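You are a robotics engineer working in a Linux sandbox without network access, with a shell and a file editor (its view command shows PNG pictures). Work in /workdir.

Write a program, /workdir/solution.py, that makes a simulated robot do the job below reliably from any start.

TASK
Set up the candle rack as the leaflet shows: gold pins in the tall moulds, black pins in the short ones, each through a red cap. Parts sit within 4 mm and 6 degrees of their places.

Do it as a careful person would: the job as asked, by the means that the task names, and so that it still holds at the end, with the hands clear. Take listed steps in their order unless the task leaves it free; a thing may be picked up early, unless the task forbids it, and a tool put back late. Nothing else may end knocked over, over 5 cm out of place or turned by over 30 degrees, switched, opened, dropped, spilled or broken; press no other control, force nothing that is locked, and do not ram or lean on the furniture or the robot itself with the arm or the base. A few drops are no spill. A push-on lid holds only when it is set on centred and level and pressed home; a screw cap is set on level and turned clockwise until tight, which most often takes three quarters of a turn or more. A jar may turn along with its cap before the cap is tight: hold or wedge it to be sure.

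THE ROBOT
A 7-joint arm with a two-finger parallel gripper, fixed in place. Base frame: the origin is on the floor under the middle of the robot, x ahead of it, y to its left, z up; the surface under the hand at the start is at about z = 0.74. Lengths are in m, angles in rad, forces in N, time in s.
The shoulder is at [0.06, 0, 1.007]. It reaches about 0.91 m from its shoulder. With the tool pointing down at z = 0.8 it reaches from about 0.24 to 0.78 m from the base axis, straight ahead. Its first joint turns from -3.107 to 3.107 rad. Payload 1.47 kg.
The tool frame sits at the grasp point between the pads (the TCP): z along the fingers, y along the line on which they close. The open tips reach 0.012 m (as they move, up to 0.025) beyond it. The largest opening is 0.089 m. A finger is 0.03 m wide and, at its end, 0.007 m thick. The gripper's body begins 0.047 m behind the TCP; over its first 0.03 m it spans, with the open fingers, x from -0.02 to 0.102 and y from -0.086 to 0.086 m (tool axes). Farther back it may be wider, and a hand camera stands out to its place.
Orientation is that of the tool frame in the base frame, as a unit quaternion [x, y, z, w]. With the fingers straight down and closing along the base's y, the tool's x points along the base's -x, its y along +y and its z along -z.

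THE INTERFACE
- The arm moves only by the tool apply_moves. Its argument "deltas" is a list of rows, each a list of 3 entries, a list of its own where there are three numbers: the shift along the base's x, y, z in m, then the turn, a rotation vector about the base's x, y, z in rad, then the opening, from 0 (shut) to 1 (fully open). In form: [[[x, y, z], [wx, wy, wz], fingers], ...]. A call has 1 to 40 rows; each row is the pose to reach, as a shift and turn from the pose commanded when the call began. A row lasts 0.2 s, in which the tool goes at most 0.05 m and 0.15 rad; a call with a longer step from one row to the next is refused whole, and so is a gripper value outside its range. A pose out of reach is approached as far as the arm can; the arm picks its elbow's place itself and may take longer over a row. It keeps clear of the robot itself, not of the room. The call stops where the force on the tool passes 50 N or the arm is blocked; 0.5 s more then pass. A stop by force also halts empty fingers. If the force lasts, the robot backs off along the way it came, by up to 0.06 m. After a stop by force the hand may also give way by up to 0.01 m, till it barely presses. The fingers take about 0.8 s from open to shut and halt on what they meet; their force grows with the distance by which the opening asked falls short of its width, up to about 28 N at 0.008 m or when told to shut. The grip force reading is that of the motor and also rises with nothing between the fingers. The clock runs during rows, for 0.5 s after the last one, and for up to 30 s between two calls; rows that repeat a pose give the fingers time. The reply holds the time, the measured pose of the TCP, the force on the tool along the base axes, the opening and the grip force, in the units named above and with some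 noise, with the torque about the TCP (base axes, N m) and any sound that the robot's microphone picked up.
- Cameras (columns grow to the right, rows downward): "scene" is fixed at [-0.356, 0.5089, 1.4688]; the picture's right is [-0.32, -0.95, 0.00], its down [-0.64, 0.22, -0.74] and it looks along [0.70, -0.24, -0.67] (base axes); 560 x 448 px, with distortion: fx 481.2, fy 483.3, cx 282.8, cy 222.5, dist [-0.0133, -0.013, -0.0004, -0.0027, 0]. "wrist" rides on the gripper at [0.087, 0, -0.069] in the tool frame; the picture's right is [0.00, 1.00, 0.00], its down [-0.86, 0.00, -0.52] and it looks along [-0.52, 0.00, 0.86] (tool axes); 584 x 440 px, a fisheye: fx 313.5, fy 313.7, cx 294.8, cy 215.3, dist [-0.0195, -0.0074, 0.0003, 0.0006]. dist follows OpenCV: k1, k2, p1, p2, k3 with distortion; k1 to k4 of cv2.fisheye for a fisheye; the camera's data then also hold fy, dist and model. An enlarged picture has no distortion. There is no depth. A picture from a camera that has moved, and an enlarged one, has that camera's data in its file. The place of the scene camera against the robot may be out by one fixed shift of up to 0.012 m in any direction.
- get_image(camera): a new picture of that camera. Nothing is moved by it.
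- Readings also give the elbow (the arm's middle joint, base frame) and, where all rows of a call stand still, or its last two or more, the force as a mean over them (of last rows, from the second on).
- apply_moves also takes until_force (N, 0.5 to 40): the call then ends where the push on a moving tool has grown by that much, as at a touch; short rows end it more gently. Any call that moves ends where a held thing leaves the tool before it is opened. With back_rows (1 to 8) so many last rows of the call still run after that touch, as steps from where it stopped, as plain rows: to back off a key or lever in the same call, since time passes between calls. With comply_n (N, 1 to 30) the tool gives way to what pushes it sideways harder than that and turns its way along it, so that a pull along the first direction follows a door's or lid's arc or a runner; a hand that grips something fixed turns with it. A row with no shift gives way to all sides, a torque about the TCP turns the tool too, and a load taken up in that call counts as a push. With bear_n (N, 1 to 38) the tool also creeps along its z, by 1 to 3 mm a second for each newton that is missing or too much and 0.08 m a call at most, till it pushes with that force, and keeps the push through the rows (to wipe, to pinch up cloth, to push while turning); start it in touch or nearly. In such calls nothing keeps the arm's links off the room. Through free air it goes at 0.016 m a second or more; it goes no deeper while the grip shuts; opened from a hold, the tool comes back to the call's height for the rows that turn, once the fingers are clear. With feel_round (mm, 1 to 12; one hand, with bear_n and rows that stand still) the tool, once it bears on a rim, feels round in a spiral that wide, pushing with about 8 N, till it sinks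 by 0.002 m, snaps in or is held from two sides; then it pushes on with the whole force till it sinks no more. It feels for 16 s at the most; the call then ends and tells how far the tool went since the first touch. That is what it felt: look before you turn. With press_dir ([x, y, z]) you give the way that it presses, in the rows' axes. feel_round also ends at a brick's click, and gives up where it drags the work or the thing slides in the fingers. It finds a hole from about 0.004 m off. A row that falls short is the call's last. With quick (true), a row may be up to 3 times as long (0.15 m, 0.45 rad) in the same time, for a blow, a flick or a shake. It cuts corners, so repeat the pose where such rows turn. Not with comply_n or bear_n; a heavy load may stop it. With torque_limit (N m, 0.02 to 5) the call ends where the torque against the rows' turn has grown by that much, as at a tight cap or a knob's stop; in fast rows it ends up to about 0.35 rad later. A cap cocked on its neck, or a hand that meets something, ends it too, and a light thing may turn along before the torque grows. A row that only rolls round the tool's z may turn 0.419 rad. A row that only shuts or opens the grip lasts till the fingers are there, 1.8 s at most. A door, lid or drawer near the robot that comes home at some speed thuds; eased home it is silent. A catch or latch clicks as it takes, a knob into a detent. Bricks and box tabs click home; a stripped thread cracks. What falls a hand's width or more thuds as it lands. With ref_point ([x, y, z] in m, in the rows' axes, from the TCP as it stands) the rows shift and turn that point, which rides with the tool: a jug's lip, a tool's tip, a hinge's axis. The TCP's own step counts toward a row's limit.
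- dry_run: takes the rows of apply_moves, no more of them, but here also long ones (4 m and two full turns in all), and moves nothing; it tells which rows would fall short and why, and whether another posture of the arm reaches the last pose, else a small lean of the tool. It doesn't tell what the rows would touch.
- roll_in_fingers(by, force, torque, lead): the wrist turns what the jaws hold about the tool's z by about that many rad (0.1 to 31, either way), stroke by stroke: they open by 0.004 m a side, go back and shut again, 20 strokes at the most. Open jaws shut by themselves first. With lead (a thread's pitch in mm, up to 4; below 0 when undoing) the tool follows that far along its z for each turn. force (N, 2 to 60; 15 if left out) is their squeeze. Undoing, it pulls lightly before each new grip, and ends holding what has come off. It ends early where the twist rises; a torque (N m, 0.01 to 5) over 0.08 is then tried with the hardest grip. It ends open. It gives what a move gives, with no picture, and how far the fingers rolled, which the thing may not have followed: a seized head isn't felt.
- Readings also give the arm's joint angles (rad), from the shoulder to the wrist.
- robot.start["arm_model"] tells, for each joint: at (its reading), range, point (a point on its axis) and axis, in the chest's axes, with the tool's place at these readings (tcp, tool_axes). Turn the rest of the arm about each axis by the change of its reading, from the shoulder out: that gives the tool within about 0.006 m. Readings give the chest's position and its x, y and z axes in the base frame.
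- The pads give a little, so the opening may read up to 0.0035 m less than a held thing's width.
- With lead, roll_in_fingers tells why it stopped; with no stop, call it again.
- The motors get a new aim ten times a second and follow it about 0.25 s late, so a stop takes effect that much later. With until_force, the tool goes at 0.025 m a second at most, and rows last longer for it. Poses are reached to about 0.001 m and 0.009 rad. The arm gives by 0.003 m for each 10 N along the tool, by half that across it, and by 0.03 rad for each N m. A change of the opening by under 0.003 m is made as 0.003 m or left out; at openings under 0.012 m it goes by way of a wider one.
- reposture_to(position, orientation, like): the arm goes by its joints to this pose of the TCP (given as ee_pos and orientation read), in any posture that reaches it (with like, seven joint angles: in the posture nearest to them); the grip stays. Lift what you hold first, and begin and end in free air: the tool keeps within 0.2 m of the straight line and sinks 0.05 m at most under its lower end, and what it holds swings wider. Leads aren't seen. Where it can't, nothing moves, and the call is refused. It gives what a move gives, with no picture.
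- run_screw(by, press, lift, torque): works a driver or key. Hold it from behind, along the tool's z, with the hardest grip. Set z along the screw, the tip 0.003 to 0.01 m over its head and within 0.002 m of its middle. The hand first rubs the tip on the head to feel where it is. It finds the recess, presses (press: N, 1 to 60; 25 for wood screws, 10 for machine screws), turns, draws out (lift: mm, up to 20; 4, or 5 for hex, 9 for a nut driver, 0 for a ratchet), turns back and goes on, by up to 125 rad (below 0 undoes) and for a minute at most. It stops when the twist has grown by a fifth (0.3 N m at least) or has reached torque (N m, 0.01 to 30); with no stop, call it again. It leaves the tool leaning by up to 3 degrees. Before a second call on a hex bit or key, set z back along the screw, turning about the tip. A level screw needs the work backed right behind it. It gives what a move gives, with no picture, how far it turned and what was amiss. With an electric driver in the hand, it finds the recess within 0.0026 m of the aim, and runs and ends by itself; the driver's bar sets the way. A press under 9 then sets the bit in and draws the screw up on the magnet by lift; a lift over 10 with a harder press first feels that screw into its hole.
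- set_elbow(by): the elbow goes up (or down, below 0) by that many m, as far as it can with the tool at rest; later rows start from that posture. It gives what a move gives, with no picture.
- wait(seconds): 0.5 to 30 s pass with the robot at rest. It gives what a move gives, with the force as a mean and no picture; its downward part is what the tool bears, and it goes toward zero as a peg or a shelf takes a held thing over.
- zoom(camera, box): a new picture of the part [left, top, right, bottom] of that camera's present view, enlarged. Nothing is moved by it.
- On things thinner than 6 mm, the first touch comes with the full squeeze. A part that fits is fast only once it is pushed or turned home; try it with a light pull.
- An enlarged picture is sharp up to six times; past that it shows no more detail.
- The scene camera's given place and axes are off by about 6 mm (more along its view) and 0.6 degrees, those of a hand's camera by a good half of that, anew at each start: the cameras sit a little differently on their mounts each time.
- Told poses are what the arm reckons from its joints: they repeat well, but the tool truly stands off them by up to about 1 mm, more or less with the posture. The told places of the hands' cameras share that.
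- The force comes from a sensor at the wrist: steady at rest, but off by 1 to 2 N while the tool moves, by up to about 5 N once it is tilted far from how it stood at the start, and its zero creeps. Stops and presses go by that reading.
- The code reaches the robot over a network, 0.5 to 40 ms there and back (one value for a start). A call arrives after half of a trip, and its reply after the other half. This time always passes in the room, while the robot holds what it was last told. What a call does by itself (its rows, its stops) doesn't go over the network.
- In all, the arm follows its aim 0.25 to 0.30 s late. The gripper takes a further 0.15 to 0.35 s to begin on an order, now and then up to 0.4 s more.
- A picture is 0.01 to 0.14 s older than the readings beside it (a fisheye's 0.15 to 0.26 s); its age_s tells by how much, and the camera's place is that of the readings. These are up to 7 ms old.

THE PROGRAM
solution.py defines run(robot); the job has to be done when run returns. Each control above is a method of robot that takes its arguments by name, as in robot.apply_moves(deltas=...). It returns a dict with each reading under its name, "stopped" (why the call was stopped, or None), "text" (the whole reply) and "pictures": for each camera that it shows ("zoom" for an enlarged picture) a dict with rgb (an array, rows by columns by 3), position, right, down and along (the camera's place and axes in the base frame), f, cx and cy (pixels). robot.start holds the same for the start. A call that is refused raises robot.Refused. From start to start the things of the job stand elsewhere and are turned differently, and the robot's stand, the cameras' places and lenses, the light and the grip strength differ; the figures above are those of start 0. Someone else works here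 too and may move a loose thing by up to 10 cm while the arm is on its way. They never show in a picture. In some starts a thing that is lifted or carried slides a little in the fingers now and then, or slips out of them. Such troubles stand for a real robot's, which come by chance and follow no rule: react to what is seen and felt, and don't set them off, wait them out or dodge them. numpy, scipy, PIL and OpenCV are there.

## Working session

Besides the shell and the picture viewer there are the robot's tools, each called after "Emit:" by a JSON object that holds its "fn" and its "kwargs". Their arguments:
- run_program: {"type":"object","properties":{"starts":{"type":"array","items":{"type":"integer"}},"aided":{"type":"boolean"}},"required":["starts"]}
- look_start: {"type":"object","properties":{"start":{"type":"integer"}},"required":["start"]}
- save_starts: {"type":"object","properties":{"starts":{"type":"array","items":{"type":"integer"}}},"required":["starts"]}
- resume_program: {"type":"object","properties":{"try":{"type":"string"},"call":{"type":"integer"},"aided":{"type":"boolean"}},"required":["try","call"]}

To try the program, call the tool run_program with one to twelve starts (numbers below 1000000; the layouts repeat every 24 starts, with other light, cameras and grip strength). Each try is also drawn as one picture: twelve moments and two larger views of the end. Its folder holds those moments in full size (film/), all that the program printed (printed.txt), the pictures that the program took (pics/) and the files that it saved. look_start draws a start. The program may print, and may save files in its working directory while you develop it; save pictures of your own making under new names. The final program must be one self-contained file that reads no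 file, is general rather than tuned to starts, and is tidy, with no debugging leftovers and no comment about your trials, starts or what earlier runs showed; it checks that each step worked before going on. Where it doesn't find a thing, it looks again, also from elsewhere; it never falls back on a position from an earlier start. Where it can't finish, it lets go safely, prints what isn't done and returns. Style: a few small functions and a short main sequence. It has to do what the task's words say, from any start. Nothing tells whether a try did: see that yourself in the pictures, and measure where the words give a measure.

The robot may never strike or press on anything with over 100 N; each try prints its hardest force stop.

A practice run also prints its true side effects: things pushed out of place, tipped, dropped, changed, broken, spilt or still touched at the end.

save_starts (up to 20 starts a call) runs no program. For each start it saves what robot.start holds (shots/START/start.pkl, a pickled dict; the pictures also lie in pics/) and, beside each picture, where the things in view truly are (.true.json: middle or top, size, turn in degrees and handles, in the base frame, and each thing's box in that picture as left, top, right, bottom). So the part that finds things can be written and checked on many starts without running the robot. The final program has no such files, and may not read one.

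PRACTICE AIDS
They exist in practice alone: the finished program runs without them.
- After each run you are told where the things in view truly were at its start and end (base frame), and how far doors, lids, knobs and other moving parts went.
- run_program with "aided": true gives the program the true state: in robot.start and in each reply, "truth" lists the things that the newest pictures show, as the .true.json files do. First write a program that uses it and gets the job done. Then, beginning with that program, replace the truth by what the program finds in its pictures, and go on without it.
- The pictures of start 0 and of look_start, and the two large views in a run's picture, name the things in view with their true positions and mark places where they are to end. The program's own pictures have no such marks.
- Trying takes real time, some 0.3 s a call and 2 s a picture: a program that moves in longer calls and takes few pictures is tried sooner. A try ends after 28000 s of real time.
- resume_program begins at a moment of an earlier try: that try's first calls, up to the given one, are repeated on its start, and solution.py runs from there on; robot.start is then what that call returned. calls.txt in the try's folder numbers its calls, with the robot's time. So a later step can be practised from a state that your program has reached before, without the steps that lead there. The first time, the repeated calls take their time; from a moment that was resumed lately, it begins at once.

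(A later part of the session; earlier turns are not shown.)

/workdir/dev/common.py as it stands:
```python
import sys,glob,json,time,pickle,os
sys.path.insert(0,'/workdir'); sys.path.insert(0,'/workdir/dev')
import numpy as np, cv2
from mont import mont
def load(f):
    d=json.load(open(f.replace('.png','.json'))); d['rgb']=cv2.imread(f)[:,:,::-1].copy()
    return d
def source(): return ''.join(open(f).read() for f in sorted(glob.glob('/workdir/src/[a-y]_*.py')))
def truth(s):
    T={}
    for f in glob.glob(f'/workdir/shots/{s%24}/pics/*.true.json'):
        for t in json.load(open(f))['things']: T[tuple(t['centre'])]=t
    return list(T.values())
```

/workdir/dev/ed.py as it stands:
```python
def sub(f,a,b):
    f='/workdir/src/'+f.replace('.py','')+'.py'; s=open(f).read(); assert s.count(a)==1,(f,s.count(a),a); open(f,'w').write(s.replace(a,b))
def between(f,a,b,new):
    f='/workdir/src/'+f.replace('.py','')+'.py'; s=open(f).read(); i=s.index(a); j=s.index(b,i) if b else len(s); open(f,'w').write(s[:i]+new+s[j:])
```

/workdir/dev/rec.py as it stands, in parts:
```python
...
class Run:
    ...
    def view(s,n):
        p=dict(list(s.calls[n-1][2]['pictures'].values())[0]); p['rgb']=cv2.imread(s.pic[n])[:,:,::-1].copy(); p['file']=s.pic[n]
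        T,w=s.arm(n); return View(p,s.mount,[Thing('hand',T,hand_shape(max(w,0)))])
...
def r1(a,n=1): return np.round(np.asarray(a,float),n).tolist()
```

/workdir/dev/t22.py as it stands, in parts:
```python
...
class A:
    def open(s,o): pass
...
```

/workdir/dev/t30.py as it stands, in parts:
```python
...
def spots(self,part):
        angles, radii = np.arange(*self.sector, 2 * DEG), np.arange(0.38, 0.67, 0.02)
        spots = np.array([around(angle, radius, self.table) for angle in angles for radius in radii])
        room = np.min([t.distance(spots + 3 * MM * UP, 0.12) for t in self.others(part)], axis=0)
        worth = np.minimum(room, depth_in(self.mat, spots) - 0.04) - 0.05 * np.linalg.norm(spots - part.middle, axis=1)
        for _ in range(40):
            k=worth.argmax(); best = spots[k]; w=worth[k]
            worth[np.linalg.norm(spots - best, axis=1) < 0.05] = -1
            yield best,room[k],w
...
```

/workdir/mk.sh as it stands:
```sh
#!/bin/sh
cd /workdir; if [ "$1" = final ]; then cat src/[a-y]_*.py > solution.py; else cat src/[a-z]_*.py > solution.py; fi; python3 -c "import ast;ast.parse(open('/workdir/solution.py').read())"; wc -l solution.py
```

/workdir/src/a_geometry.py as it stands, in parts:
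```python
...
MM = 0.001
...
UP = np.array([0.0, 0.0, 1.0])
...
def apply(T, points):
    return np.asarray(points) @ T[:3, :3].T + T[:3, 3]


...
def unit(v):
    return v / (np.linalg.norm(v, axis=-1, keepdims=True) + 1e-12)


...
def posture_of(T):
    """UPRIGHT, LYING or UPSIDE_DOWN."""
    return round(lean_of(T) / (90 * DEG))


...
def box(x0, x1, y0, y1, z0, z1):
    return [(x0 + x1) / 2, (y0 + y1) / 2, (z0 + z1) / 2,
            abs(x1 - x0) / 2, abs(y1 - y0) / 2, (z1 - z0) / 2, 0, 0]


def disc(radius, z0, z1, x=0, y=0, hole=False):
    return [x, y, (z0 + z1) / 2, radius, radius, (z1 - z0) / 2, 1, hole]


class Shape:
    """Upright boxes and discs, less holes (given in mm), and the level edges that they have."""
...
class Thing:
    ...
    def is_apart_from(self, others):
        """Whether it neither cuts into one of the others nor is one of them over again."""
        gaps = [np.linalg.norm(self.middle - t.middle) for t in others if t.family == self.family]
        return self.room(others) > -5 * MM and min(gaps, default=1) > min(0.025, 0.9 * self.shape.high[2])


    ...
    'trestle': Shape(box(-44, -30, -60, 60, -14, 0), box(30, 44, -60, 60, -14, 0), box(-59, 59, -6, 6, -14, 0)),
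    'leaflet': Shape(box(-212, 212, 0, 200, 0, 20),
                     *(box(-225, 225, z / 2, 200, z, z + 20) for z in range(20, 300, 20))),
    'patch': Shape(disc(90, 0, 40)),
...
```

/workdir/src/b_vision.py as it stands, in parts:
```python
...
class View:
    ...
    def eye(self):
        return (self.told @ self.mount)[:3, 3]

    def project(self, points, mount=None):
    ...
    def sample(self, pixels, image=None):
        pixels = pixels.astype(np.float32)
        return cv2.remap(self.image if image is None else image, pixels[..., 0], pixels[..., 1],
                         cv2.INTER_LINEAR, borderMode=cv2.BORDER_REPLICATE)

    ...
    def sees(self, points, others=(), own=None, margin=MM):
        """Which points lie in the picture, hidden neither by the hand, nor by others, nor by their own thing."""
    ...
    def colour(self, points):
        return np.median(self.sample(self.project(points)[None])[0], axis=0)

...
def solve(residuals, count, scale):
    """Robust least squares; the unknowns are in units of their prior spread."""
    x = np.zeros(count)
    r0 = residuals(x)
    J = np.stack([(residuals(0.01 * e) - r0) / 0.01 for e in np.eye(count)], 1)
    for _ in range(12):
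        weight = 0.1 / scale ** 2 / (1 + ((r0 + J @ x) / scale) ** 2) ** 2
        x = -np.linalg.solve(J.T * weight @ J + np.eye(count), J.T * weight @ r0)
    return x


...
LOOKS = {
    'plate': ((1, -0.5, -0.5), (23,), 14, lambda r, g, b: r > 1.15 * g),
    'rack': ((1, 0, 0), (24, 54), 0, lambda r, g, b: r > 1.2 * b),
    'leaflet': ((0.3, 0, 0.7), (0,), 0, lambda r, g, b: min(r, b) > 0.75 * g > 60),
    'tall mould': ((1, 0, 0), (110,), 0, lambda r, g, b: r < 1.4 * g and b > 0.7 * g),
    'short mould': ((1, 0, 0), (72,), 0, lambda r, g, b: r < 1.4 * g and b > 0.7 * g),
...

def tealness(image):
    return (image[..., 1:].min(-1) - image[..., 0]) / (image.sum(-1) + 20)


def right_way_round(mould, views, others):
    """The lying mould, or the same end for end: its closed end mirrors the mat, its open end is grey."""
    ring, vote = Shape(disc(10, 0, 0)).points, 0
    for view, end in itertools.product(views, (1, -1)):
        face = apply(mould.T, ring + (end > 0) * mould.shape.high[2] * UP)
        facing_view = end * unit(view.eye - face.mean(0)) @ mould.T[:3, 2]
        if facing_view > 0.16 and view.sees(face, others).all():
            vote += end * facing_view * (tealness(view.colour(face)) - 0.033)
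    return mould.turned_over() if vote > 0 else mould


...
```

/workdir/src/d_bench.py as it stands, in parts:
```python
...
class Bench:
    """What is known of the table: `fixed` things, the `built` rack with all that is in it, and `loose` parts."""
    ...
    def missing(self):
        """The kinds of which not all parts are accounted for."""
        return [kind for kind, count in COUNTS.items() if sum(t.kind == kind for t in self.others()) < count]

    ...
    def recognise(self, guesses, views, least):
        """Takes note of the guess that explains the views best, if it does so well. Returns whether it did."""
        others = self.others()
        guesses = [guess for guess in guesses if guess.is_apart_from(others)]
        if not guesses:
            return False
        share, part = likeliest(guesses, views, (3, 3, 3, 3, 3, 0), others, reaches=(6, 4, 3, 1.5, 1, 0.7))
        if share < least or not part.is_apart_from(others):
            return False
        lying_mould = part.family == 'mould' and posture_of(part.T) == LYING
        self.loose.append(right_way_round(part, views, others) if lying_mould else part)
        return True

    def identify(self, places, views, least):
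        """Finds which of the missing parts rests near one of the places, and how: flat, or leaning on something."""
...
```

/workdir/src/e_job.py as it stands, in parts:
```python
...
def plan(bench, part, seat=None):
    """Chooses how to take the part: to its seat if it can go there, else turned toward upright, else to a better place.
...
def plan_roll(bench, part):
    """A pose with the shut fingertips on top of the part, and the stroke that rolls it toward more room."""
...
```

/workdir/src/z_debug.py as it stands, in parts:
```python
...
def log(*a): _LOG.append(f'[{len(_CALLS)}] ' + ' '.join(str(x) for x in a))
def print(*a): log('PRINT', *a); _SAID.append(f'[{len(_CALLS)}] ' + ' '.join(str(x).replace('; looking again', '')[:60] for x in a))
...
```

View /workdir/m.png

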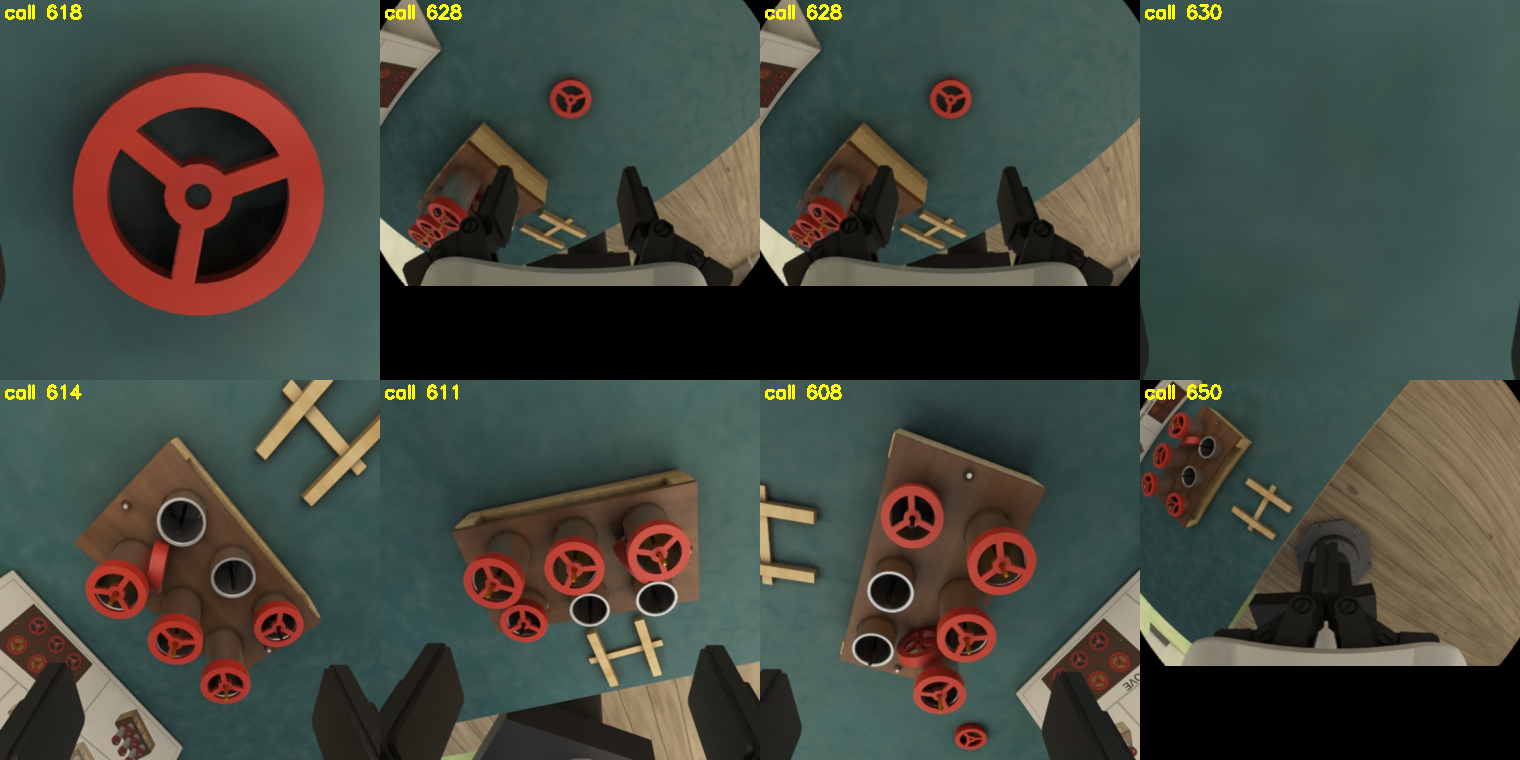

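```bash
cd /workdir/dev; cat > t31.py <<'E'
from rec import *
import re
def col(t,views):
    skin=apply(t.T,t.shape.skin(4*MM)); px=[]
    for v in views:
        s=v.sees(skin,(),t)
        if s.any(): px.append(v.sample(v.project(skin[s])[None])[0])
    return np.median(np.concatenate(px),0) if px else np.zeros(3)
rows=[]
for d in sorted(glob.glob('/workdir/runs/0[23]*/log.txt')):
    name=d.split('/')[3]; R=None; last={}
    for l in open(d):
        m=re.match(r'\[(\d+)\]\s+fit L_(identify|recognise) (.*?) q([\d.]+) m(-?\d+).* at (\[.*?\])(?: axis (\[.*?\]))?',l)
        if m: last[int(m[1])]=m
    seen=set()
    for n,m in last.items():
        if float(m[4])<.36: continue
        c=np.array(eval(m[6]))*MM; key=(m[3],*np.round(c/.01))
        if key in seen: continue
        seen.add(key)
        R=R or Run(name); ax=unit(np.array(eval(m[7]) if m[7] else [0,0,1.]))
        t=Thing(m[3],np.eye(4)); t.T[:3,:3]=Rotation.align_vectors([ax],[UP])[0].as_matrix(); t.T[:3,3]=c-ax*t.shape.high[2]/2
        views=[R.view(k) for k in [k for k in R.pic if k<=n][-3:]]
        cc=col(t,views); ends=''
        if t.family=='mould' and posture_of(t.T)==1:
            ring=Shape(disc(10,0,0)).points
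            for v,end in itertools.product(views,(1,-1)):
                face=apply(t.T,ring+(end>0)*t.shape.high[2]*UP); fv=end*unit(v.eye-face.mean(0))@t.T[:3,2]
                if fv>.16 and v.sees(face).all(): ends+=' %+d:%.2f/%.3f'%(end,fv,tealness(v.colour(face)))
        rows.append((m[3],float(m[4]),name,n,cc.astype(int).tolist(),LOOKS[t.kind][3](*cc),int(c[2]*1000),ends))
for r in sorted(rows):
    if not r[5] or r[1]<.5 or r[7]: print(*r)
print(len(rows))
E
OMP_NUM_THREADS=1 python3 t31.py
```

```text
black pin 0.36 020_start53 839 [129, 91, 77] False 794 
black pin 0.37 020_start53 1311 [105, 88, 78] True 828 
black pin 0.37 020_start53 1636 [95, 73, 59] True 813 
black pin 0.38 020_start48 411 [105, 91, 81] True 826 
black pin 0.38 020_start53 559 [106, 85, 68] True 812 
black pin 0.39 020_start48 747 [106, 91, 84] True 813 
black pin 0.39 020_start48 906 [132, 110, 95] True 764 
black pin 0.4 020_start48 616 [104, 91, 79] True 812 
black pin 0.41 020_start48 334 [103, 101, 99] True 827 
black pin 0.42 020_start48 471 [100, 88, 80] True 826 
black pin 0.43 020_start48 1336 [101, 85, 77] True 814 
black pin 0.47 031_start17 662 [152, 123, 97] True 746 
cap 0.36 031_start17 1110 [85, 112, 100] False 768 
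cap 0.36 031_start17 2309 [124, 114, 99] False 765 
cap 0.36 031_start17 2676 [163, 135, 109] False 764 
cap 0.37 031_start17 1159 [122, 112, 101] False 765 
cap 0.37 031_start17 1992 [162, 135, 104] False 765 
cap 0.37 031_start17 2359 [122, 118, 109] False 764 
cap 0.38 031_start14 803 [121, 108, 86] False 768 
cap 0.38 031_start17 1189 [139, 112, 99] False 766 
cap 0.39 031_start17 1836 [127, 117, 105] False 765 
cap 0.39 031_start17 2177 [152, 126, 106] False 766 
cap 0.41 031_start17 1778 [129, 121, 105] False 762 
cap 0.42 031_start17 1974 [136, 131, 117] False 762 
gold pin 0.39 020_start50 330 [67, 82, 51] False 752 
gold pin 0.39 020_start50 537 [81, 89, 58] False 748 
gold pin 0.4 031_start20 220 [99, 89, 46] True 777 
gold pin 0.44 020_start54 292 [89, 90, 51] True 748 
gold pin 0.54 020_start50 439 [72, 83, 54] False 748 
gold pin 0.56 024_start54 29 [79, 109, 104] False 749 
gold pin 0.58 025_start54 29 [86, 113, 104] False 748 
gold pin 0.58 031_start14 314 [67, 50, 36] False 834 
gold pin 0.71 031_start12 316 [77, 62, 46] False 831 
short mould 0.36 020_start53 463 [93, 79, 65] True 840 
short mould 0.37 020_start53 794 [104, 84, 68] True 839 
short mould 0.37 031_start16 189 [225, 208, 168] True 778 
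short mould 0.43 031_start17 209 [131, 132, 123] True 763  +1:0.42/0.094
short mould 0.46 020_start54 197 [126, 131, 123] True 760  +1:0.18/-0.009 -1:0.37/0.129
short mould 0.48 031_start18 173 [131, 125, 116] True 761  -1:0.25/-0.017
short mould 0.51 023_start54 28 [57, 74, 74] True 761  +1:0.41/0.091
short mould 0.56 020_start57 217 [125, 117, 111] True 761  +1:0.29/-0.006 -1:0.37/0.152
short mould 0.57 020_start51 322 [130, 135, 125] True 760  +1:0.23/-0.006 -1:0.38/-0.040
short mould 0.6 023_start54 77 [57, 73, 72] True 760  +1:0.24/0.081 -1:0.20/-0.025
short mould 0.61 020_start57 300 [105, 109, 106] True 761  +1:0.42/0.116
short mould 0.61 020_start57 383 [113, 115, 110] True 761  +1:0.43/0.007 -1:0.23/0.081
short mould 0.66 020_start51 486 [119, 130, 126] True 761  -1:0.22/0.081 +1:0.43/0.000
tall mould 0.38 031_start18 183 [42, 58, 58] True 800 
tall mould 0.38 031_start18 402 [109, 85, 66] True 826  -1:0.40/-0.067
tall mould 0.5 020_start53 273 [146, 149, 137] True 763  -1:0.44/0.076
tall mould 0.52 020_start48 130 [133, 131, 122] True 760  +1:0.37/0.001
tall mould 0.53 020_start53 99 [147, 136, 126] True 763  +1:0.37/-0.012
tall mould 0.53 020_start58 344 [113, 115, 107] True 760  -1:0.24/0.138 +1:0.31/-0.027
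tall mould 0.55 020_start53 327 [134, 141, 133] True 762  +1:0.34/-0.005
tall mould 0.56 020_start57 133 [113, 118, 111] True 760  +1:0.25/0.075
tall mould 0.57 026_start78 94 [132, 135, 133] True 761  +1:0.21/-0.006 -1:0.34/0.104
tall mould 0.62 031_start21 183 [159, 148, 134] True 825  +1:0.40/-0.193
78
```

```bash
cd /workdir/dev; python3 - <<'E'
from ed import *
sub('b_vision','''its closed end mirrors the mat, its open end is grey."""''','''its closed end mirrors the mat or the plate, its open end is grey."""''')
sub('b_vision','''(tealness(view.colour(face)) - 0.033)''','''(abs(tealness(view.colour(face)) + 0.008) - 0.04)''')
sub('b_vision','''def tealness(image):''','''def is_red(part, views):
    colours = [view.colour(apply(part.T, part.shape.skin())) for view in views]
    return LOOKS['cap'][3](*np.median(colours, axis=0))


def tealness(image):''')
sub('d_bench','''        if share < least or not part.is_apart_from(others):
''','''        if share < least or not part.is_apart_from(others) or part.kind == 'cap' and not is_red(part, views):
''')
sub('d_bench','for _ in range(12):\n            best','for _ in range(40):\n            best')
sub('a_geometry','''    'leaflet': Shape(box(-212, 212, 0, 200, 0, 20),
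                     *(box(-225, 225, z / 2, 200, z, z + 20) for z in range(20, 300, 20))),''','''    'leaflet': Shape(box(-212, 212, 0, 200, 0, 6),
                     *(box(-225, 225, z / 2, 200, z, z + 20) for z in (6, 13, *range(20, 300, 20)))),''')
E
grep -n "right_way_round" -A1 ../src/b_vision.py | awk '{print length($0)": "$0}'
sed -e 's/cc=col(t,views); ends=/cc=np.median([v.colour(apply(t.T,t.shape.skin())) for v in views],axis=0); ends=/' -e 's/if not r\[5\] or r\[1\]<.5 or r\[7\]: print/if r[0]=="cap": print/' t31.py > t32.py; OMP_NUM_THREADS=1 python3 t32.py | awk '{print $2,$3,$5,$6,$7,$8}' | column -c 200
```

```text
46: 262:def right_way_round(mould, views, others):
122: 263-    """The lying mould, or the same end for end: its closed end mirrors the mat or the plate, its open end is grey."""bash: column: command not found
```

```bash
cd /workdir/dev; python3 - <<'E'
from ed import *
sub('b_vision','''its closed end mirrors the mat or the plate, its open end is grey."""''','''its closed end mirrors what it lies on, its open end is grey."""''')
E
OMP_NUM_THREADS=1 python3 t32.py | awk '{printf "%s %s %s%s%s %s | ", $2,$3,$5,$6,$7,$8}'; grep -n "leaflet" ../src/*.py
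```

```text
0.36 031_start17 [82,112,102] False | 0.36 031_start17 [88,115,98] False | 0.36 031_start17 [197,169,125] False | 0.37 031_start17 [81,104,99] False | 0.37 031_start17 [189,167,124] False | 0.37 031_start17 [83,118,112] False | 0.38 031_start14 [122,105,87] False | 0.38 031_start17 [95,107,99] False | 0.39 031_start17 [85,112,103] False | 0.39 031_start17 [127,124,112] False | 0.41 031_start17 [131,125,112] False | 0.42 031_start17 [138,134,120] False | 0.58 031_start17 [120,54,44] True | 0.69 020_start57 [143,52,47] True | 0.7 031_start14 [90,44,34] True | 0.79 031_start12 [132,48,40] True | 0.8 031_start12 [127,48,38] True |     | ../src/a_geometry.py:1:"""Sets up the candle rack: plate, moulds, pins and caps, in the order of the leaflet.
../src/a_geometry.py:196:    'leaflet': Shape(box(-212, 212, 0, 200, 0, 6),
../src/b_vision.py:183:    'leaflet': ((0.3, 0, 0.7), (0,), 0, lambda r, g, b: min(r, b) > 0.75 * g > 60),
../src/b_vision.py:200:    shape, contrast = SHAPES[kind], 30 if kind == 'leaflet' else 8
../src/d_bench.py:76:        """Finds the rack, with its y pointing away from the robot, and the leaflet behind it."""
../src/d_bench.py:82:                self.fixed.append(self.find('leaflet', views, away + np.arange(-70, 70, 1.5) * DEG))
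../src/e_job.py:351:    """The leaflet's steps: the plate, tall moulds behind and short ones in front, their pins, their caps."""
```

```bash
cd /workdir/dev; python3 --version; python3 - <<'E'
from ed import *
sub('a_geometry','''    'leaflet': Shape(box(-212, 212, 0, 200, 0, 6),
                     *(box(-225, 225, z / 2, 200, z, z + 20) for z in (6, 13, *range(20, 300, 20)))),''','''    'leaflet': Shape(box(-212, 212, 0, 200, 0, 9), *(box(-225, 225, z / 2, 200, z, z + 9) for z in range(9, 300, 9))),''')
E
cat > t33.py <<'E'
from rec import *
R=Run('031_start18'); SS=pickle.load(open('/workdir/runs/031_start18/states.pkl','rb')); S=SS[183]
b=Bench.__new__(Bench); b.table,b.sector,b.mat=S['table'],S['sector'],S['mat']
for g in('fixed','built','loose'): setattr(b,g,[Thing(k,T) for k,T in S[g]])
b.loose=[t for t in b.loose if not posture_of(t.T)]
print(b.missing())
views=[R.view(k) for k in (132,135,138)]; t0=time.time()
b.identify([np.array([.738,.056,b.table])],views,.38); p=b.loose[-1]; print(p.kind,r1(p.middle/MM),r1(p.T[:3,2],2),time.time()-t0)
t0=time.time(); h=plan(b,p); print(h is not None and (r1(h[3][:3,3]/MM),posture_of(h[3])),time.time()-t0)
if h is None:
    try: print(plan_roll(b,p))
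    except Trouble as e: print(e)
S=pickle.load(open('/workdir/runs/031_start21/states.pkl','rb'))[260]
b=Bench.__new__(Bench); b.table,b.sector,b.mat=S['table'],S['sector'],S['mat']
for g in('fixed','built','loose'): setattr(b,g,[Thing(k,T) for k,T in S[g]])
p=b.loose[S['part']];t0=time.time(); h=plan(b,p); print(h is not None and (r1(h[3][:3,3]/MM),posture_of(h[3])),time.time()-t0)
E
OMP_NUM_THREADS=1 python3 t33.py
```

```text
Python 3.13.15
['tall mould', 'short mould']
tall mould [742.6, 52.1, 760.3] [1.0, -0.06, -0.02] 6.032551288604736
False 6.817885875701904
(array([[-0.04797397, -0.99884859,  0.        ,  0.72236002],
       [-0.99884859,  0.04797397,  0.        ,  0.05324602],
       [ 0.        ,  0.        , -1.        ,  0.8063552 ],
       [ 0.        ,  0.        ,  0.        ,  1.        ]]), array([-0.00153517, -0.03196315,  0.        ]))
([448.4, 388.8, 761.6], 1) 1.2254784107208252
```

```bash
cd /workdir; ./mk.sh; awk 'length>120{print FILENAME": "FNR}' src/[a-e]_*.py; cp -r src old/src_032
```

```text
1390 solution.py
```

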